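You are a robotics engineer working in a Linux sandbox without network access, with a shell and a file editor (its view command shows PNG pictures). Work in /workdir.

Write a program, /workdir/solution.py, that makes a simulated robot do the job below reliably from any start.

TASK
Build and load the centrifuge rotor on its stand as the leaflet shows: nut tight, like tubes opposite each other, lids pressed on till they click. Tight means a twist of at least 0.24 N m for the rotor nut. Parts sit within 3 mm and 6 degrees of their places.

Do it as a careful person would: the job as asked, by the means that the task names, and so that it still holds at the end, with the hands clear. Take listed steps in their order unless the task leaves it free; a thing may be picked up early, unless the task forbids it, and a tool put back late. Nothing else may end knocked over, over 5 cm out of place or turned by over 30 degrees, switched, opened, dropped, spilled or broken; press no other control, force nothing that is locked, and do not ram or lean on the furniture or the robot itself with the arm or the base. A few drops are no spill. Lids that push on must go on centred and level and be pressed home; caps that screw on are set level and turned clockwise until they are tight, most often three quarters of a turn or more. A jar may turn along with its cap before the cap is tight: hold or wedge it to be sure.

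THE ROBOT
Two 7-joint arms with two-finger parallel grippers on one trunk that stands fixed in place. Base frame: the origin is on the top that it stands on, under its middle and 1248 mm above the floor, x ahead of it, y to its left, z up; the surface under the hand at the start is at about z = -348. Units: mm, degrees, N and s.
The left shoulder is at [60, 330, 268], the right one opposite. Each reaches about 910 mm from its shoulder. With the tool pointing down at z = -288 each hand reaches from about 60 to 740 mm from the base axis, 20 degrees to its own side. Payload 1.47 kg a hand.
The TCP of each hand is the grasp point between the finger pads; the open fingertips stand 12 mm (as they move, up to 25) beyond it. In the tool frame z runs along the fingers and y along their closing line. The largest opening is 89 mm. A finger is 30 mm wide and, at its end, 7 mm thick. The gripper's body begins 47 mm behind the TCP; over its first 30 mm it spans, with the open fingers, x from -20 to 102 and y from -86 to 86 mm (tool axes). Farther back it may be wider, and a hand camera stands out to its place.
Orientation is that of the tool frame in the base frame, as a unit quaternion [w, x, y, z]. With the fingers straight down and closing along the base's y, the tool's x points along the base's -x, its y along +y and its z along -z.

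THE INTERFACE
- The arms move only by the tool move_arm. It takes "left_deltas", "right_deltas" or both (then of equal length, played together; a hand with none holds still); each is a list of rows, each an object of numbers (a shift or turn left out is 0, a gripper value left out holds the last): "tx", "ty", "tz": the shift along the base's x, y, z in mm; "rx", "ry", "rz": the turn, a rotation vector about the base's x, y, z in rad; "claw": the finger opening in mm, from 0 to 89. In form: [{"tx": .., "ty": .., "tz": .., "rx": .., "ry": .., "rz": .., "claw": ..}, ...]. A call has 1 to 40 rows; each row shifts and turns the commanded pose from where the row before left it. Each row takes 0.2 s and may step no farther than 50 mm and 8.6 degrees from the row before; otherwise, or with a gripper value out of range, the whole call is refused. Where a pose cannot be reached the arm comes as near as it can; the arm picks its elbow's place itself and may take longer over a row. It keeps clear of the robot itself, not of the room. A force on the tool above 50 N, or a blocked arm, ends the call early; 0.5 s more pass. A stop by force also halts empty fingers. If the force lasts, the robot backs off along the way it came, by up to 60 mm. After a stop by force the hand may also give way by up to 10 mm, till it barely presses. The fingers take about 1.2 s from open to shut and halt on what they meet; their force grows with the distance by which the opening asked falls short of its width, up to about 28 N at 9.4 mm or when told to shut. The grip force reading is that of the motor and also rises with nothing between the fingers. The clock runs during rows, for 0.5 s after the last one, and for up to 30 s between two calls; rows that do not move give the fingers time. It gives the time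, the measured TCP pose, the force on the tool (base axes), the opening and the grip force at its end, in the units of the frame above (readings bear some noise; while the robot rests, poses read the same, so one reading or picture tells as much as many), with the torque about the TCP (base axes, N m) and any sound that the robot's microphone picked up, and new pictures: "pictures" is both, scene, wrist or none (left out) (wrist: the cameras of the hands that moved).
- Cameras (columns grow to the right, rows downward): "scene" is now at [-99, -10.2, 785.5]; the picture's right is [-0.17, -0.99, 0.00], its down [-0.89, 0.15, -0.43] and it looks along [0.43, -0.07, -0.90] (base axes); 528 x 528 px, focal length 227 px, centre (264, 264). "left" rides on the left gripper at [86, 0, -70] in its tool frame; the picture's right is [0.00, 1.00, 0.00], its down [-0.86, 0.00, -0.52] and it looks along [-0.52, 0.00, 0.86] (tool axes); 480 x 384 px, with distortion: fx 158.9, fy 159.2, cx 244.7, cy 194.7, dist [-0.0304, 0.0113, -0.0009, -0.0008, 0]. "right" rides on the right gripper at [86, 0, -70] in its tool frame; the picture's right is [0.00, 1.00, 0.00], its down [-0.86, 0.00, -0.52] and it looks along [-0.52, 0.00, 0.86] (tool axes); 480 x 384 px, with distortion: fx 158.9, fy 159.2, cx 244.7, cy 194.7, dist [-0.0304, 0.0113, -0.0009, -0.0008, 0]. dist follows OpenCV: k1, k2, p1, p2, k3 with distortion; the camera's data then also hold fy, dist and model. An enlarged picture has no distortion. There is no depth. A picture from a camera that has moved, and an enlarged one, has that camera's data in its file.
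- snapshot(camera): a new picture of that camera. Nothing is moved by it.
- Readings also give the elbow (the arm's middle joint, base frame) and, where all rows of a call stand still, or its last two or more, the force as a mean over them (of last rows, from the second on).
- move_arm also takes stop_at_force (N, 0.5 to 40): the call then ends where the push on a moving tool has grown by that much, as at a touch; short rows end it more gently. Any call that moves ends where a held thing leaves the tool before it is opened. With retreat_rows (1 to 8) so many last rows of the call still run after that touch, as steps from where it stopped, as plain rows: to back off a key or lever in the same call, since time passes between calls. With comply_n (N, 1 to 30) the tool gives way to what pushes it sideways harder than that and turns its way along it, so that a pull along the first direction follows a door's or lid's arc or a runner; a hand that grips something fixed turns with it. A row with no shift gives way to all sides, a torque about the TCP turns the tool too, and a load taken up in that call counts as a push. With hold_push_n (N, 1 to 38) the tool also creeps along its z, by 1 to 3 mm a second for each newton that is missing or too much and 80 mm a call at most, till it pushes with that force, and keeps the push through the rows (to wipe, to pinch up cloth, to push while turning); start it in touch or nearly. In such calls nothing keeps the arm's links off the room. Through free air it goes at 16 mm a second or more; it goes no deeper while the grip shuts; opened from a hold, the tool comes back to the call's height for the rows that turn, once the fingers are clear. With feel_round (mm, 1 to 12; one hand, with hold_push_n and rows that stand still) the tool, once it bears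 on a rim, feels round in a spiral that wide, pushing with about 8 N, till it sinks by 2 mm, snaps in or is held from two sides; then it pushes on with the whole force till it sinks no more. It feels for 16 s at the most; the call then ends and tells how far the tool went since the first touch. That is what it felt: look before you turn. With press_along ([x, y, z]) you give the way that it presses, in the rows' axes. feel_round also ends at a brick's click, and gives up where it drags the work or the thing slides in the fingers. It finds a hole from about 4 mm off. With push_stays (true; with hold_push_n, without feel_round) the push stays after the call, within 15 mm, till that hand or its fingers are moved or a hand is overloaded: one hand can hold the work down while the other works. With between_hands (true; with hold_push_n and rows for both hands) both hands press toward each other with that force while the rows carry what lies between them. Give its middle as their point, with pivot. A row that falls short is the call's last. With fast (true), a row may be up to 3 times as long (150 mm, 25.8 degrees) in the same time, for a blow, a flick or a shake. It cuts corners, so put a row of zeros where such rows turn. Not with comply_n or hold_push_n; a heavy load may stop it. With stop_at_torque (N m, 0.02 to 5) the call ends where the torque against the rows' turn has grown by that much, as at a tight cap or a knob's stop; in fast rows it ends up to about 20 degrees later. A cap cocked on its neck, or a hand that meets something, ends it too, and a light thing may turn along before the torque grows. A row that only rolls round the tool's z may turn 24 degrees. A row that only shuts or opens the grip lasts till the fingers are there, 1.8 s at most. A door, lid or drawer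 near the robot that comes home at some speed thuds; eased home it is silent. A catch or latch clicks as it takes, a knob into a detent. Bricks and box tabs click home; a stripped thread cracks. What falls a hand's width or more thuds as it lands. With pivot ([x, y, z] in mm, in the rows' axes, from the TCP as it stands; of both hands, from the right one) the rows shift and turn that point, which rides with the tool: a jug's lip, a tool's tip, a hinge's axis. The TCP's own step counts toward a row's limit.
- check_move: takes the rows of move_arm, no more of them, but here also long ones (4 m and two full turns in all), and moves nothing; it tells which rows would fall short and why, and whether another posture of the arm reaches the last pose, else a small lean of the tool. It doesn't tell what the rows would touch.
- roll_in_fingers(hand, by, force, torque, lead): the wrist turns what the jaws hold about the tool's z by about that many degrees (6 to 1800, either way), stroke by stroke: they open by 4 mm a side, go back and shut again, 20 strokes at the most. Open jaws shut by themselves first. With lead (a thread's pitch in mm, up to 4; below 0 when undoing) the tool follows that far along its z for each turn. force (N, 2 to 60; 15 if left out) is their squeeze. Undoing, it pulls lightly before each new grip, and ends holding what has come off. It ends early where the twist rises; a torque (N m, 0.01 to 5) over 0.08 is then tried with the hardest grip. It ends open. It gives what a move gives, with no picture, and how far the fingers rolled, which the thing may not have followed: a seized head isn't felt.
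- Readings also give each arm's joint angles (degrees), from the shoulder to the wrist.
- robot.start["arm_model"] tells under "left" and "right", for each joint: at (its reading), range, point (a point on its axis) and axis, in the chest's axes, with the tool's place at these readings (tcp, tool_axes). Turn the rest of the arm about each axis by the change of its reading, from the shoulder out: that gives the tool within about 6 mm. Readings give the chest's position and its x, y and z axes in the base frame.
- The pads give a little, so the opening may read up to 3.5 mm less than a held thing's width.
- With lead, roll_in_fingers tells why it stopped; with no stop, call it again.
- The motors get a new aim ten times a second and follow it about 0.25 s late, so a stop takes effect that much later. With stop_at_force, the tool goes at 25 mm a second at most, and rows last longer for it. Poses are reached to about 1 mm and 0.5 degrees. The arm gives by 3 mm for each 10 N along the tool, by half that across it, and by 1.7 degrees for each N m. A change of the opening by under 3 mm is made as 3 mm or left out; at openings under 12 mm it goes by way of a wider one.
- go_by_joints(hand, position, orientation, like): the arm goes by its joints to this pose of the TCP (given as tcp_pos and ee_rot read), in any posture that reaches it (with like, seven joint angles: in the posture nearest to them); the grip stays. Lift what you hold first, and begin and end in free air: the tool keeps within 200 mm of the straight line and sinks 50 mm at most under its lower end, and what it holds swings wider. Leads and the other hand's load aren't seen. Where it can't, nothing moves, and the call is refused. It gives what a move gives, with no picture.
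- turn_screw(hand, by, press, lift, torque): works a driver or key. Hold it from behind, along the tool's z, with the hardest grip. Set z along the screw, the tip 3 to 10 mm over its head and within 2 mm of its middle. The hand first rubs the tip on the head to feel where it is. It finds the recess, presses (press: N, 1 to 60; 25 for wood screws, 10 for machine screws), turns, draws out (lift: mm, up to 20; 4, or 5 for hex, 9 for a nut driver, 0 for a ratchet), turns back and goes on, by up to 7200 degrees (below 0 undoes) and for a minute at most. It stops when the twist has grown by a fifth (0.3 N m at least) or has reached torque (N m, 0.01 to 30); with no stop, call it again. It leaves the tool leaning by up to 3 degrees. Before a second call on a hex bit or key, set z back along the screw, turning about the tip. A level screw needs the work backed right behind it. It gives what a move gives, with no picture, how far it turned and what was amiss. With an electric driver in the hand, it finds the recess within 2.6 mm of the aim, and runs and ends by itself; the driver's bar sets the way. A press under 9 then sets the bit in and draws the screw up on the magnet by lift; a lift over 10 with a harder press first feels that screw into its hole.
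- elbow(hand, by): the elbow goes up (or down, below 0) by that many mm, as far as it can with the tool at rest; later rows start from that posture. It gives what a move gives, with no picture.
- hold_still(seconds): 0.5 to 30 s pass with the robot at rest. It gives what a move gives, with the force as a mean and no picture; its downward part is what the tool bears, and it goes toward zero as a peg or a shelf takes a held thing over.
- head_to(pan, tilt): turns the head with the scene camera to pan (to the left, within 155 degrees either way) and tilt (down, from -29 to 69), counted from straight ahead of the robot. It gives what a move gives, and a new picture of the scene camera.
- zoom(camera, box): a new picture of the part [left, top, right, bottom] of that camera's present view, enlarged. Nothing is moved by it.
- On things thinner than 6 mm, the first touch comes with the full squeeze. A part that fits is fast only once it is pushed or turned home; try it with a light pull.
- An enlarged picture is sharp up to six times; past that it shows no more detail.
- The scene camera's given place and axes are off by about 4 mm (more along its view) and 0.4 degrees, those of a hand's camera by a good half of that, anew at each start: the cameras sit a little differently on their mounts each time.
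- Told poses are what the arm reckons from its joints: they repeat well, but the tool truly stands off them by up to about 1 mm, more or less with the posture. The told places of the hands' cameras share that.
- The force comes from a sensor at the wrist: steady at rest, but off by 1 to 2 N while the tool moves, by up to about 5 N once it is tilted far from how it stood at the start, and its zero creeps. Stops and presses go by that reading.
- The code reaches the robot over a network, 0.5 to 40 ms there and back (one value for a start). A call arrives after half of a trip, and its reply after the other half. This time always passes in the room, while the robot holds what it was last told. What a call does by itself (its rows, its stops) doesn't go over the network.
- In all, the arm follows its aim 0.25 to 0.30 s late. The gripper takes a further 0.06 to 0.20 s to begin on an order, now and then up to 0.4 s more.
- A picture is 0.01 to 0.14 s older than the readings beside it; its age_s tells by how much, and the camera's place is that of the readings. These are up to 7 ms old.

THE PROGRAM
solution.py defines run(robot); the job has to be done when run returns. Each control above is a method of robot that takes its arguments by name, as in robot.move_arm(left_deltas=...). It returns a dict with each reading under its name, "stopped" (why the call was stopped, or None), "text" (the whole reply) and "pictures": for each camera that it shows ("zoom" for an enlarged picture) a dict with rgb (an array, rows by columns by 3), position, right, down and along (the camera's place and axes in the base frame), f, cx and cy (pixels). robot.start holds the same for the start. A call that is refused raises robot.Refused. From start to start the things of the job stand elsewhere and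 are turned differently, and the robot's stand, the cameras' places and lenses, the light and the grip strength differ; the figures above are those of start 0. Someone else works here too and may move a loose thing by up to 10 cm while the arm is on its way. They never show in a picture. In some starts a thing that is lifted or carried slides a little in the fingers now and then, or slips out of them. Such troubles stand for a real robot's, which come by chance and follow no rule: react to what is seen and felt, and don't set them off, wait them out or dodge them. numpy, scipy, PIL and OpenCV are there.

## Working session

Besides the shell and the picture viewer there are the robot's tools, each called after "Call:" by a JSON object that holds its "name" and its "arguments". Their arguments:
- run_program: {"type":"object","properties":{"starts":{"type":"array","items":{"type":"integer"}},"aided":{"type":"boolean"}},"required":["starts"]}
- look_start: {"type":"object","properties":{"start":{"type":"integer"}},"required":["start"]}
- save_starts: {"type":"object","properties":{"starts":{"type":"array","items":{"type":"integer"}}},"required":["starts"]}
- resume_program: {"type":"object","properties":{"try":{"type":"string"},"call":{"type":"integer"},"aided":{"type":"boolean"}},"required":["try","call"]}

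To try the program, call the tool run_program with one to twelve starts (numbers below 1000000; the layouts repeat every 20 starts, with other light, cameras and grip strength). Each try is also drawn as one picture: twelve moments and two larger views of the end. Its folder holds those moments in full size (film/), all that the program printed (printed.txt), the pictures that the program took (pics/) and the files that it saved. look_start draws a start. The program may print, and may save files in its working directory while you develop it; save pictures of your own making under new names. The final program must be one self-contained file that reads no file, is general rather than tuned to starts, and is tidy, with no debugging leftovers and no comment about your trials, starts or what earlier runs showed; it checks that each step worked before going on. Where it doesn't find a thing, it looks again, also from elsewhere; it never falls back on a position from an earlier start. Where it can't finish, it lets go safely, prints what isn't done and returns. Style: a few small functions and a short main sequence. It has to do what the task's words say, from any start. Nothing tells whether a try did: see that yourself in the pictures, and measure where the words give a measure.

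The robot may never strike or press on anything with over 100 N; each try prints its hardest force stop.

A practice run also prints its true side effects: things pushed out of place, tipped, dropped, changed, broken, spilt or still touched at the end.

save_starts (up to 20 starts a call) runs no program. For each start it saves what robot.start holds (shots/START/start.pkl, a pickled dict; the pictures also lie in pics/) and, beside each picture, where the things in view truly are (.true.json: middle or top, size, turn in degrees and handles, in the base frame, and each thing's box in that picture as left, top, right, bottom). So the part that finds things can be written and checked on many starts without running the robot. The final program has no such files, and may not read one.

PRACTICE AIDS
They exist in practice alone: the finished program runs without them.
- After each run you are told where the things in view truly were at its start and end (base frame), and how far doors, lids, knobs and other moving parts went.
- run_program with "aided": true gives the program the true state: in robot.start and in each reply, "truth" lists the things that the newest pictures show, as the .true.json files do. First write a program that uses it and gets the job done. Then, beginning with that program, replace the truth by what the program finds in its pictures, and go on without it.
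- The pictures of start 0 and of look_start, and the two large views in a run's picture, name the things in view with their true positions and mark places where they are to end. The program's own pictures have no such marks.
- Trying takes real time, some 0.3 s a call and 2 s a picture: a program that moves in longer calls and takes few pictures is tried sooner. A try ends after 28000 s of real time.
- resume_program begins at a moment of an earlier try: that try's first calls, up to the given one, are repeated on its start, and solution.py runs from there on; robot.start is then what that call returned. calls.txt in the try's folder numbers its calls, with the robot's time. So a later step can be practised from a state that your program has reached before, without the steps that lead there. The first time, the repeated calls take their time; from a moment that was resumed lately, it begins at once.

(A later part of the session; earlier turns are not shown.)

View /workdir/view/m.png

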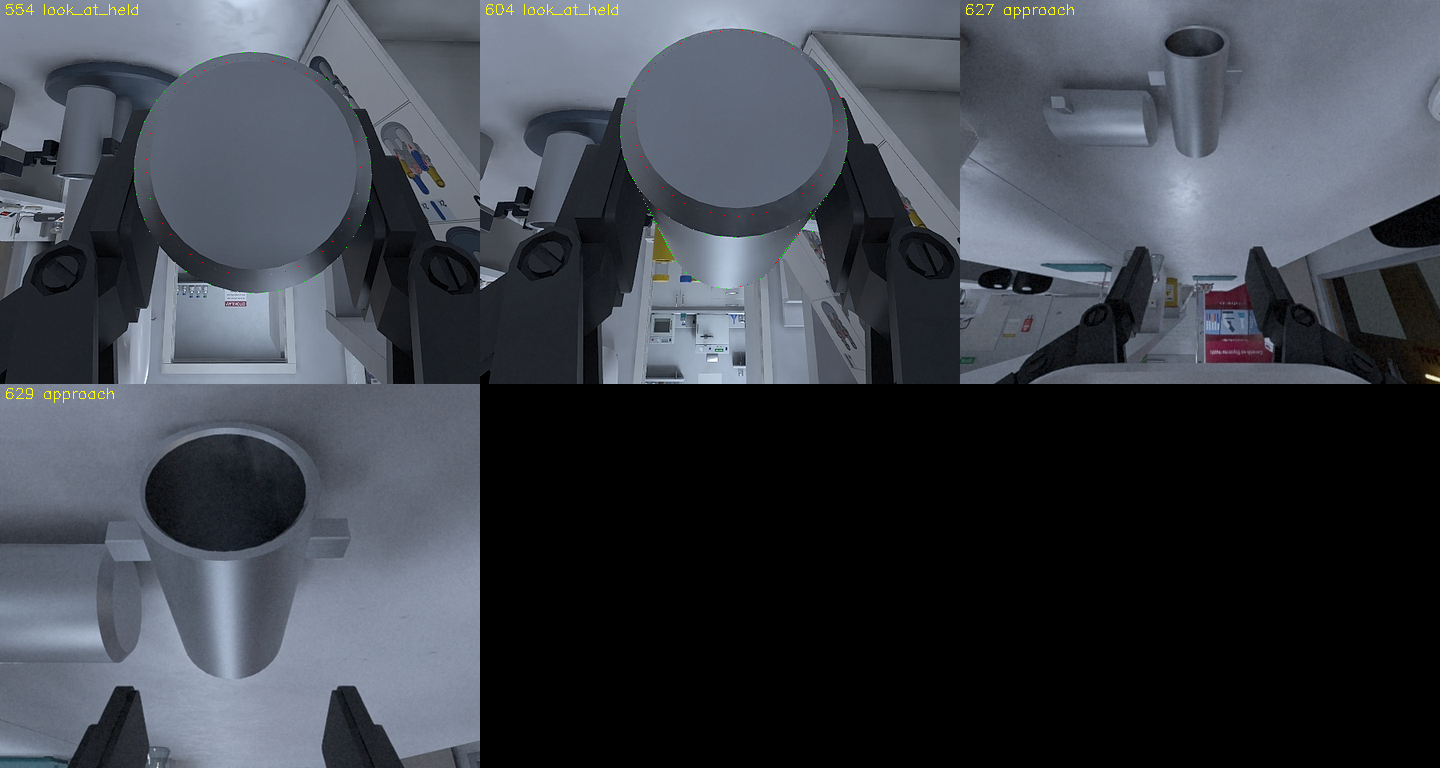

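```bash
cd /workdir && wc -l src/*.py && cat build.py mk.sh
```

```text
   87 src/a_geometry.py
  425 src/b_view.py
  330 src/d_arm.py
  258 src/e_bench.py
  389 src/f_job.py
 1489 total
import sys,glob
s=''.join(open(f).read() for f in sorted(glob.glob('/workdir/src/*.py')))
open('/workdir/core.py','w').write(s)
for f in sys.argv[1:]: s+='\n\n'+open(f).read()
open('/workdir/solution.py','w').write(s.rstrip('\n')+'\n')
#!/bin/bash
# mk.sh [rundir step] : dev build, optionally resuming
cd /workdir
if [ -n "$1" ]; then echo "_RESUME=('$1',$2,${3:-99})" > dev/resume.py; python3 -c "import pickle;print('resume call',pickle.load(open('$1/state$2.pkl','rb'))['n'])"; else echo "" > dev/resume.py; fi
python3 build.py dev/rec.py dev/resume.py dev/trace.py $EXTRA && python3 -c "import solution"
```

```bash
cd /workdir && cat src/a_geometry.py src/b_view.py
```

```text
"""Builds and loads the swing-out centrifuge rotor: yoke, nut, buckets, adapters, tubes, lids.

Lengths are in mm. Poses are 4 x 4 matrices in the base frame. A part's frame has its origin in
the middle of the part's foot and its z along the part's axis.
"""
from contextlib import suppress
from dataclasses import dataclass
from functools import cache
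from itertools import combinations, pairwise, product

import cv2
import numpy as np
from scipy.ndimage import gaussian_filter, gaussian_filter1d, maximum_filter, maximum_filter1d, minimum_filter
from scipy.optimize import least_squares
from scipy.sparse.csgraph import dijkstra
from scipy.spatial.transform import Rotation

X, Y, Z = np.eye(3)
inverse = np.linalg.inv


class Setback(Exception):
    """A step did not work out; it may be tried again."""


class Defeat(Exception):
    """The job can't be finished."""


# ---------------------------------------------------------------- poses

def frame(rotation=np.eye(3), position=(0, 0, 0)):
    pose = np.eye(4)
    pose[:3, :3], pose[:3, 3] = rotation, position
    return pose


def shift(x=0, y=0, z=0):
    return frame(position=(x, y, z))


def turn(axis, degrees):
    return frame(Rotation.from_rotvec(np.asarray(axis) * degrees, degrees=True).as_matrix())


def twist(values):
    """The pose made of a shift (three values) and a rotation vector in degrees (three more)."""
    return frame(Rotation.from_rotvec(values[3:], degrees=True).as_matrix(), values[:3])


def pointing_down(yaw, lean=0):
    """Tool axes with the camera toward `yaw`, leaning about the closing line."""
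    return turn(Z, yaw) @ turn(X, 180) @ turn(Y, lean)


def apply(pose, points):
    return np.asarray(points, float) @ pose[:3, :3].T + pose[:3, 3]


def at(pose, position):
    return frame(pose[:3, :3], position)


def unit(vectors):
    return vectors / (np.linalg.norm(vectors, axis=-1, keepdims=True) + 1e-12)


def angle(a, b):
    return np.degrees(np.arccos(np.clip(a @ b, -1, 1)))


def bearing(direction):
    return np.degrees(np.arctan2(direction[1], direction[0]))


def apart(a, b):
    """Distance between two poses as seen from above."""
    return np.linalg.norm(a[:2, 3] - b[:2, 3])


def aligned(goal, pose, symmetry=0):
    """`goal`, turned about its axis as near to `pose` as the symmetry allows."""
    local = inverse(goal) @ pose
    yaw = np.degrees(np.arctan2(local[1, 0] - local[0, 1], local[0, 0] + local[1, 1]))
    return goal @ turn(Z, round(yaw / symmetry) * symmetry if symmetry else yaw)


# ---------------------------------------------------------------- the parts' shapes

def cylinder(radius, foot, top):
    return np.array([-radius, -radius, foot, radius, radius, top, 1.0])


def block(xs, ys, zs):
    return np.array([min(xs), min(ys), min(zs), max(xs), max(ys), max(zs), 0.0])


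def yoke_solids():
    prongs = [((s * a, s * b), (t * 26.5, t * 35), (0, top))
              for s in (-1, 1) for t in (-1, 1) for a, b, top in ((36, 65.5, 16), (65.5, 77.5, 8), (77.5, 87, 16))]
    return [block((-36, 36), (-36, 36), (0, 16)), cylinder(18, 16, 28),
            *(block(x, y, z) for x, y, z in prongs), *(block(y, x, z) for x, y, z in prongs)]


def finger_solids(opening):
    tip, pad = finger_reach(opening), opening / 2
    fingers = [block((-17, 17), (s * (pad - 1), s * (pad + thick)), (-50, tip - back))
               for s in (-1, 1) for thick, back in ((9, -1), (17, 8), (48, 38))]
    return [*fingers, block((-30, 30), (-55, 55), (-150, -46))]


@dataclass(eq=False)
class Shape:
    """A kind of part: what it looks like and how it is held.

    `rings` are further edges, `cones` pairs of circles that bound a cone and `paint` circles of the
    part's colour; each circle is given as (radius, height).
    `hold` is the height of the fingertips in a grip and `width` the opening there. `waist` is the
    height at which it is taken when it has fallen over.
    """
    name: str
    height: float
    radius: float
    solids: list
    clear: list = ()
    rings: list = ()
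    cones: list = ()
    colour: str = ""
    paint: list = ()
    symmetry: float = 0
    width: float = 0
    hold: float = 0
    waist: float = 0
    bore: float = 0

    @property
    def bulk(self):
        return [*self.solids, *self.clear]

    def resting(self, tilt):
        """Its pose on the plane z = 0, tipped toward x by 0, 90 or 180 degrees, with its middle over the origin."""
        return shift(z=self.radius if tilt == 90 else self.height / 2) @ turn(Y, tilt) @ shift(z=-self.height / 2)


STAND = Shape("stand", 128, 85, [cylinder(85, 0, 12.7), cylinder(16, 13, 84), block((-7, 7), (-7, 7), (84, 104)),
                                 cylinder(4, 110, 126.7)],
              rings=[(3, 128)], colour="dark", paint=[(70, 13)], symmetry=90)
YOKE = Shape("yoke", 28, 94, yoke_solids(), colour="dark", paint=[(33, 16), (14, 28)], symmetry=90, width=72, hold=3)
NUT = Shape("nut", 20, 17, [cylinder(17, 4, 20), cylinder(11.2, 0, 4)], rings=[(4.2, 20), (5.1, 0)],
            colour="red", paint=[(14, 20), (17, 12)], width=34, hold=4, waist=21)
BUCKET = Shape("bucket", 88, 24, [cylinder(24, 3, 88), *(block((-4, 4), (24 * s, 36 * s), (64, 72)) for s in (-1, 1))],
               rings=[(20.7, 87.5), (21, 0)], colour="dark", paint=[(18, 87.7)], symmetry=180, width=48, hold=74.5, waist=32)
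SLIM_ADAPTER = Shape("slim adapter", 96, 20, [cylinder(20, 1.5, 96)], rings=[(10.2, 96), (8.7, 94.5), (18.6, 0)],
                     colour="blue", paint=[(17, 96), (20, 70), (20, 20)], width=40, hold=86.5, waist=68, bore=8.7)
WIDE_ADAPTER = Shape("wide adapter", 96, 20, [cylinder(20, 1.5, 96)], rings=[(16.2, 96), (14.7, 94.5), (18.6, 0)],
                     colour="yellow", paint=[(18, 96), (20, 70), (20, 20)], width=40, hold=86.5, waist=68, bore=14.7)
SLIM_TUBE = Shape("slim tube", 119, 11, [cylinder(11, 108.5, 117.7)], clear=[cylinder(8, 17, 108)],
                  rings=[(10, 119), (7.2, 81)], cones=[((3, 0), (8, 17))],
                  colour="blue", paint=[(9, 119), (3, 119), (11, 113)], width=22, hold=103, waist=113)
WIDE_TUBE = Shape("wide tube", 115, 17, [cylinder(17, 104.3, 113.7)], clear=[cylinder(14, 0.8, 104)], rings=[(16, 115)],
                  colour="yellow", paint=[(15, 115), (6, 115), (17, 109)], width=34, hold=99, waist=109)
LID = Shape("lid", 53, 27, [cylinder(27, 0, 8.8)], clear=[cylinder(25.5, 8.8, 50)], rings=[(22.4, 8.8), (23, 53)],
            colour="teal", paint=[(27, 5)], width=51, hold=28, waist=36)
KIT = {YOKE: 1, NUT: 1, BUCKET: 4, SLIM_ADAPTER: 2, WIDE_ADAPTER: 2, SLIM_TUBE: 2, WIDE_TUBE: 2, LID: 4}
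LIKELY, SURE = 0.25, 0.35
RACK_FLOOR = 5
CELL = 1.6


@dataclass(eq=False)
class Part:
    """A shape at a pose, and how well a picture bore it out: as a share, and weighed by the edges in view."""
    shape: Shape
    pose: np.ndarray
    rating: float = 0
    evidence: float = 0

    def middle(self):
        return apply(self.pose, self.shape.height / 2 * Z)

    def ends(self):
        """Its pose, and that with top and foot swapped."""
        return [self.pose] + [self.pose @ shift(z=self.shape.height) @ turn(Y, 180)] * (self.shape is not YOKE)

    def tilt(self):
        """0 if it stands upright, 90 if it lies on its side and 180 if it stands on its head."""
        return 90 * round(angle(self.pose[:3, 2], Z) / 90)

    def posts(self):
        """Upright cylinders (x, y, radius, top) that cover the part."""
        found, slant = [], np.hypot(*self.pose[:2, 2])
        for solid in self.shape.bulk:
            middle, half = (solid[3:5] + solid[:2]) / 2, (solid[3:5] - solid[:2]) / 2
            radius = half[0] if solid[6] else np.hypot(*half)
            for height in np.linspace(solid[5], solid[2], 5):
                x, y, z = apply(self.pose, [*middle, height])
                found.append((x, y, radius, z + radius * slant))
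        return found[::5] if self.pose[2, 2] > 0.99 else found


def likeliest(parts):
    return max(parts, key=lambda part: part.evidence)


def line(start, end, spacing=3):
    start, end = np.array(start, float), np.array(end, float)
    count = int(np.linalg.norm(end - start) / spacing) + 1
    points = start + (np.arange(count)[:, None] + 0.5) / count * (end - start)
    return np.hstack([points, np.tile(unit(end - start), (count, 1))])


def ring(radius, height):
    a = np.linspace(0, 2 * np.pi, int(np.clip(2.5 * radius, 20, 100)), endpoint=False)
    return np.column_stack([radius * np.cos(a), radius * np.sin(a), height + 0 * a, -np.sin(a), np.cos(a), 0 * a])


@cache
def creases(shape):
    """Points (and directions) along the edges that don't depend on where the shape is seen from."""
    found = [ring(*r) for r in shape.rings]
    for solid in shape.bulk:
        if solid[6]:
            found += [ring(solid[3], solid[2]), ring(solid[3], solid[5])]
        else:
            corners = list(product(*solid[:6].reshape(2, 3).T))
            found += [line(corners[i], corners[i | bit], 4) for i in range(8) for bit in (1, 2, 4) if not i & bit]
    return np.vstack(found)


def outline(shape, eye):
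    """The edges of a shape that can be seen from `eye`, in the shape's frame."""
    found, distance = [creases(shape)], np.hypot(*eye[:2])
    cylinders = [((solid[3], solid[2]), (solid[3], solid[5])) for solid in shape.bulk if solid[6]]
    for (r0, z0), (r1, z1) in [*cylinders, *shape.cones]:
        radius = r0 + (r1 - r0) * (eye[2] - z0) / (z1 - z0)
        if distance > abs(radius):
            for a in np.radians(bearing(eye)) + np.arccos(radius / distance) * np.array([-1, 1]):
                found.append(line((r0 * np.cos(a), r0 * np.sin(a), z0), (r1 * np.cos(a), r1 * np.sin(a), z1)))
    edges = np.vstack(found)
    return edges[~hidden(edges[:, :3], eye, shape.solids)]


def paint_facing(shape, eye):
    points = np.vstack([ring(*circle)[:, :3] for circle in shape.paint])
    return points[~hidden(points, eye, shape.solids)]


@cache
def footprints(shape, yaw):
    """Top views of the shape as it lies on its side: of all of it, and of its coloured body."""
    reach, back = int((shape.height / 2 + 28) / CELL), inverse(turn(Z, yaw) @ shape.resting(90))
    grid = np.pad(CELL * np.mgrid[-reach:reach + 1, -reach:reach + 1].T, ((0, 0), (0, 0), (0, 1)))
    covered = [hidden(apply(back, grid.reshape(-1, 3)), apply(back, 1e4 * Z), solids).reshape(grid.shape[:2])
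               for solids in (shape.bulk, shape.solids)]
    return [gaussian_filter(cover / cover.sum(), 2).astype(np.float32) for cover in covered]


def hidden(points, eye, solids):
    """Which points have one of the solids between them and the eye."""
    if not len(solids):
        return np.zeros(len(points), bool)
    solids, way = np.array(solids)[:, None], unit(eye - points) + 1e-9
    a, b = (solids[..., :3] - points) / way, (solids[..., 3:6] - points) / way
    enter, leave = np.minimum(a, b).max(2).clip(0), np.maximum(a, b).min(2)
    flat = (way[:, :2] ** 2).sum(1)
    nearest = -(points[:, :2] * way[:, :2]).sum(1) / flat
    half = np.sqrt((nearest ** 2 - ((points[:, :2] ** 2).sum(1) - solids[..., 3] ** 2) / flat).clip(0))
    half = np.where(solids[..., 6], half, np.inf)
    return (np.minimum(leave, nearest + half) - np.maximum(enter, nearest - half) > 1).any(0)


# ---------------------------------------------------------------- pictures

def camera_pose(picture):
    return frame(np.column_stack([picture[name] for name in ("right", "down", "along")]), picture["position"])


def zoom_box(camera, lens, size, point, radius):
    """The part of a camera's view that shows what lies within `radius` of the point."""
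    (f, cx, cy), (x, y, z) = lens, apply(inverse(camera), point)
    half = np.array(size) / size[1] * np.clip(f * radius / z, size[1] / 12, size[1] / 2)
    middle = np.clip([cx + f * x / z, cy + f * y / z], half, size - half)
    return [*(middle - half).tolist(), *(middle + half).tolist()]


def sample(image, pixels):
    pixels = pixels.astype(np.float32)
    return cv2.remap(image, pixels[..., 0], pixels[..., 1], cv2.INTER_LINEAR, borderMode=cv2.BORDER_REPLICATE)


def ramp(value, none, full):
    return ((value - none) / (full - none)).clip(0, 1)


def colour_maps(tone):
    """How far each pixel has each of the parts' colours, taking the picture's bright half as white."""
    light = tone.mean(2)
    r, g, b = np.moveaxis(tone - np.median(tone[light > np.median(light)], axis=0), 2, 0)
    grey = ramp(np.abs(b - g), 0.3, 0.2) * ramp(np.abs(r - g), 0.35, 0.25)
    return {"red": ramp(r - g, 0.25, 0.45) * ramp(g - b, 0.45, 0.3), "blue": ramp(b - g, 0.22, 0.36),
            "yellow": ramp(g - b, 0.35, 0.55), "teal": ramp(g - r - np.abs(b - g), 0.04, 0.16),
            "dark": ramp(g, -0.35, -0.7) * grey}


class View:
    """An undistorted picture, its camera, and the solids known to stand in the line of sight."""

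    def __init__(self, picture, correction=np.eye(4)):
        self.told = camera_pose(picture)
        self.pose = self.told @ correction
        self.f, self.centre = picture["f"], np.array([picture["cx"], picture["cy"]]) - 0.5
        self.size = np.array(picture["rgb"].shape[1::-1])
        self.tone = cv2.GaussianBlur(picture["rgb"].astype(np.float32), (0, 0), 0.8)
        steps = np.linalg.norm(self.tone[:, 2:] - self.tone[:, :-2], axis=2) / 2
        self.noise = max(0.45, 1.3 * np.median(steps))
        self.colours, self.blockers = colour_maps(np.log(self.tone + 12)), []

    def project(self, points):
        local = apply(inverse(self.pose), points)
        return self.centre + self.f * local[..., :2] / local[..., 2:].clip(1)

    def within(self, pixels):
        return ((pixels > 3) & (pixels < self.size - 4)).all(-1)

    def shows(self, points):
        seen = self.within(self.project(points))
        for pose, solids in self.blockers:
            back = inverse(pose)
            seen &= ~hidden(apply(back, points), apply(back, self.pose[:3, 3]), solids)
        return seen

    def edges(self, shape, pose):
        """The visible edge points of a shape at a pose, their pixels and the edges' normals there."""
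        eye = apply(inverse(pose), self.pose[:3, 3])
        edges = outline(shape, eye)
        edges = edges[self.shows(apply(pose, edges[:, :3]))]
        points = apply(pose, edges[:, :3])
        pixels = self.project(points)
        along = self.project(apply(pose, edges[:, :3] + 0.1 * edges[:, 3:])) - pixels
        return points, pixels, unit(along[:, ::-1] * [1, -1])

    def contrast(self, pixels, normals, reach):
        """Edge strength at each pixel offset from -reach to reach along the normals."""
        lines = pixels[:, None] + np.arange(-reach - 1, reach + 2)[:, None] * normals[:, None]
        along = (normals[:, ::-1] * [1, -1])[:, None]
        tone = sum(sample(self.tone, lines + k * along) for k in (-2, 0, 2)) / 3
        return np.linalg.norm(tone[:, 2:] - tone[:, :-2], axis=2) / 2

    def ridges(self, pixels, normals, reach):
        """As `contrast`, but from 0 to 1 and only where the strength peaks."""
        strength = self.contrast(pixels, normals, reach + 3)
        peak = (strength[:, 3:-3] - (strength[:, :-6] + strength[:, 6:]) / 4 - 0.5 * self.noise).clip(0)
        return peak / (peak + 1.5 * self.noise) * (strength[:, 3:-3] / maximum_filter1d(strength + 1e-9, 3)[:, 3:-3]) ** 2

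    def offsets(self, pixels, normals):
        """How far along the normals the nearest real edges lie, and how much to trust each."""
        strength = self.contrast(pixels, normals, 3)
        before, here, after = strength[:, :-2], strength[:, 1:-1], strength[:, 2:]
        trust = ((here >= before) & (here > after)) * (1 - 1.5 * self.noise / (here + 1e-9)).clip(0)
        fine = np.arange(-2, 3) + (after - before) / (4 * here - 2 * before - 2 * after).clip(1e-9)
        best = np.arange(len(pixels)), (trust / (1 + fine ** 2)).argmax(1)
        return fine[best].clip(-3, 3), trust[best]

    def support(self, shape, pose):
        """The share of a shape's visible edges that the picture bears out, and their number."""
        _, pixels, normals = self.edges(shape, pose)
        if len(pixels) < 12:
            return 0, 0
        offsets, trust = self.offsets(pixels, normals)
        return (trust * np.exp(-offsets ** 2 / 2)).mean(), len(pixels)

    def fit(self, shape, pose, spread, pivot=None):
        """Moves a shape onto its edges in the picture.

        `spread` bounds the search: three shifts and three turns, in the axes of the frame `pivot`.
        """
        pivot = shift(*pose[:3, 3]) if pivot is None else pivot
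        spread, moved = np.array(spread, float), np.zeros(6)

        def placed(values):
            return pivot @ twist(values * spread) @ inverse(pivot) @ pose

        for scale in (1, 0.3, 0, 0, 0):
            now = placed(moved)
            points, pixels, normals = self.edges(shape, now)
            if len(points) < 12:
                break
            nudged = [apply(placed(moved + nudge) @ inverse(now), points) for nudge in 0.01 * np.eye(6)]
            rates = np.array([((self.project(p) - pixels) * normals).sum(1) / 0.01 for p in nudged])
            if scale:
                moved += scale * self.search(pixels, normals, scale * rates)
            else:
                offsets, trust = self.offsets(pixels, normals)
                weighted = rates * trust / (1 + (offsets / 0.7) ** 2)
                moved += np.linalg.solve(weighted @ rates.T + 4 * np.eye(6), weighted @ offsets - 4 * moved)
        return placed(moved)

    def search(self, pixels, normals, rates):
        """The mix of motions (each from -1 to 1) that brings the most points onto edges."""
        reach = int(min(np.linalg.norm(rates, axis=0).max() * 1.3, 90)) + 3
        ridges, rows = self.ridges(pixels, normals, reach), np.arange(len(pixels))
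        random = np.random.default_rng(0)
        best, width = np.zeros((1, 6)), 1
        for slack in (1 + reach // 14, 1 + reach // 28, 1, 0):
            eased = gaussian_filter1d(maximum_filter1d(ridges, 2 * slack + 1), 0.5 + slack / 2)
            tries = np.vstack([best, best[np.arange(1500) % len(best)] + random.uniform(-width, width, (1500, 6))])
            tries *= np.abs(rates).max(1) > 1e-6
            scores = eased[rows, (tries @ rates + reach + 0.5).astype(int).clip(0, 2 * reach)].mean(1)
            best, width = tries[np.argsort(0.02 * (tries ** 2).sum(1) - scores)[:20]], width * 0.3
        return best[0]

    def painted(self, shape, pose):
        """The share of a shape's paint that has its colour in the picture; less if much is out of sight."""
        points = apply(pose, paint_facing(shape, apply(inverse(pose), self.pose[:3, 3])))
        if not len(points):
            return 0.7
        seen = self.shows(points)
        shares = sample(self.colours[shape.colour], self.project(points)[None])[0]
        return (shares * seen).sum() / max(seen.sum(), 0.8 * len(points))

    def ground(self, z, cell):
        """A square grid of points at that z, in the middle of the view."""
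        depth = (z - self.pose[2, 3]) / self.pose[2, 2]
        grid = cell * np.mgrid[-200:200, -200:200].T + apply(self.pose, depth * Z)[:2]
        return np.dstack([grid, np.full(grid.shape[:2], z)])

    def spots(self, shape, foot, tilt=0):
        """Places where the colours suggest that the shape stands on that z, best first."""
        (radius, height), rest = shape.paint[0], shift(z=foot) @ shape.resting(tilt)
        z = apply(rest, height * Z)[2]
        cell = max(radius / 8, (z - self.pose[2, 3]) / self.pose[2, 2] * self.size[0] / self.f / 500)
        ground = self.ground(z, cell)
        pixels = self.project(ground)
        colour = sample(self.colours[shape.colour], pixels) * self.within(pixels)
        distance = np.hypot(*np.mgrid[-20:21, -20:21])
        inner, outer = (np.abs(distance - r / cell) < 0.8 for r in (radius, 1.4 * radius + 4))
        match = cv2.filter2D(colour, -1, inner / inner.sum() - outer / outer.sum())
        peaks = (match > (0.1 if shape is LID else 0.35)) & (match == maximum_filter(match, 9))
        order = np.argsort(-match[peaks] * self.shows(ground[peaks]))[:KIT.get(shape, 1) + 3]
        return [Part(shape, shift(*place[:2]) @ rest, rating)
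                for place, rating in zip(ground[peaks][order], match[peaks][order])]

    def lying_spots(self, shape, bench):
        """Places where its colour, and streaks of light and shade along it, suggest that the shape lies on its side."""
        ground, eye = self.ground(bench + shape.radius, CELL), self.pose[:3, 3]
        pixels, behind = self.project(ground), eye + (ground - eye) * (eye[2] - bench) / (eye[2] - ground[0, 0, 2])
        seen = minimum_filter(self.shows(behind.reshape(-1, 3)).reshape(ground.shape[:2]), 9)
        down, across = np.gradient(sample(self.tone, pixels), axis=(0, 1))
        grain = ((down - 1j * across) ** 2).sum(2)
        grain = seen * grain / (np.abs(grain) + 12 * self.noise ** 2)
        colour = seen * sample(self.colours[shape.colour], pixels)
        yaws, matches = np.arange(0, 360, 10), []
        for yaw in yaws:
            whole, body = footprints(shape, yaw)
            streaks = cv2.filter2D((grain * np.exp(-2j * np.radians(yaw))).real, -1, whole)
            patch = cv2.filter2D(colour, -1, body - gaussian_filter(body, 8)).clip(0)
            matches.append(streaks if shape is BUCKET else patch * (0.3 + streaks))
        match, best = np.max(matches, 0), yaws[np.argmax(matches, 0)]
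        peaks = seen & (match > 0.01) & (match == maximum_filter(match, 15))
        return [Part(shape, shift(*place[:2], bench) @ turn(Z, yaw) @ shape.resting(90))
                for _, yaw, *place in sorted(zip(-match[peaks], best[peaks], *ground[peaks].T))[:4]]

    def bore_match(self, shape, pose):
        """From 1 to -1: whether the end that a lying adapter shows has a dark bore just if it is its top."""
        eye = apply(inverse(pose), self.pose[:3, 3])
        end, sign = (shape.height, 1) if eye[2] > shape.height / 2 else (0, -1)
        if not shape.bore or Part(shape, pose).tilt() != 90 or angle(unit(eye - end * Z), sign * Z) > 81:
            return 0
        inner, outer = (apply(pose, ring(radius, end)[:, :3]) for radius in (shape.bore / 2, shape.radius - 2.5))
        ratio = np.divide(*(np.median(sample(self.tone, self.project(points)[None]).sum(2)) for points in (inner, outer)))
        return sign * (2 * ramp(ratio, 0.92, 0.72) - 1) * self.shows(inner).mean()

    def rated(self, shape, pose):
        share, count = self.support(shape, pose)
        rating = share * self.painted(shape, pose)
        return Part(shape, pose, rating, (rating - 0.15) * count * (1 + self.bore_match(shape, pose) / 2))

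    def settle(self, shape, pose, reach=7, rise=0):
        """The best fit of a resting shape within `reach` of a pose, whichever way it is turned about its axis.

        With `rise` it may rest that much higher, or askew, as on top of another thing.
        """
        if shape is YOKE:
            spread = 7, 7, 1 + rise, rise / 2, rise / 2, 10
            return likeliest(self.rated(shape, self.fit(shape, pose @ turn(Z, a), spread)) for a in range(0, 90, 15))
        lying = Part(shape, pose).tilt() == 90
        pivot = at(turn(Z, bearing(pose[:3, 2])), Part(shape, pose).middle())
        turns = (0, 1.5 + rise, 9) if lying else (rise / 2, rise / 2, 0)
        part = self.rated(shape, self.fit(shape, pose, (reach, reach, 1 + rise, *turns), pivot))
        if shape.symmetry and part.rating > 0.4 * LIKELY:
            part = likeliest(self.rated(shape, part.pose @ turn(Z, a)) for a in np.arange(0, shape.symmetry, 2.5))
            return self.rated(shape, self.fit(shape, part.pose, (1, 1, 1, 0, 0, 2), part.pose @ shift(z=shape.height / 2)))
        return part

    def covers(self, part, other):
        """Whether `other` appears where the picture is already explained by `part`."""
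        eye, back = self.pose[:3, 3], inverse(part.pose)
        beyond = eye + 3 * (apply(other.pose, other.shape.paint[0][1] * Z) - eye)
        return (part.shape.colour == other.shape.colour
                and hidden(apply(back, [beyond]), apply(back, eye), part.shape.solids)[0])

    def refutes(self, part, others):
        """Whether the picture has a clear view of the part's place and shows no such part there."""
        eye, paint = self.pose[:3, 3], apply(part.pose, ring(*part.shape.paint[0])[:, :3])
        if not self.shows(paint).all() or part.shape is LID and angle(unit(eye - part.middle()), Z) < 25:
            return False
        for other in others:
            back = inverse(other.pose)
            if other is not part and hidden(apply(back, paint), apply(back, eye), other.shape.solids).any():
                return False
        return self.rated(part.shape, self.fit(part.shape, part.pose, (5, 5, 1, 0, 0, 4))).rating < 0.6 * LIKELY
```

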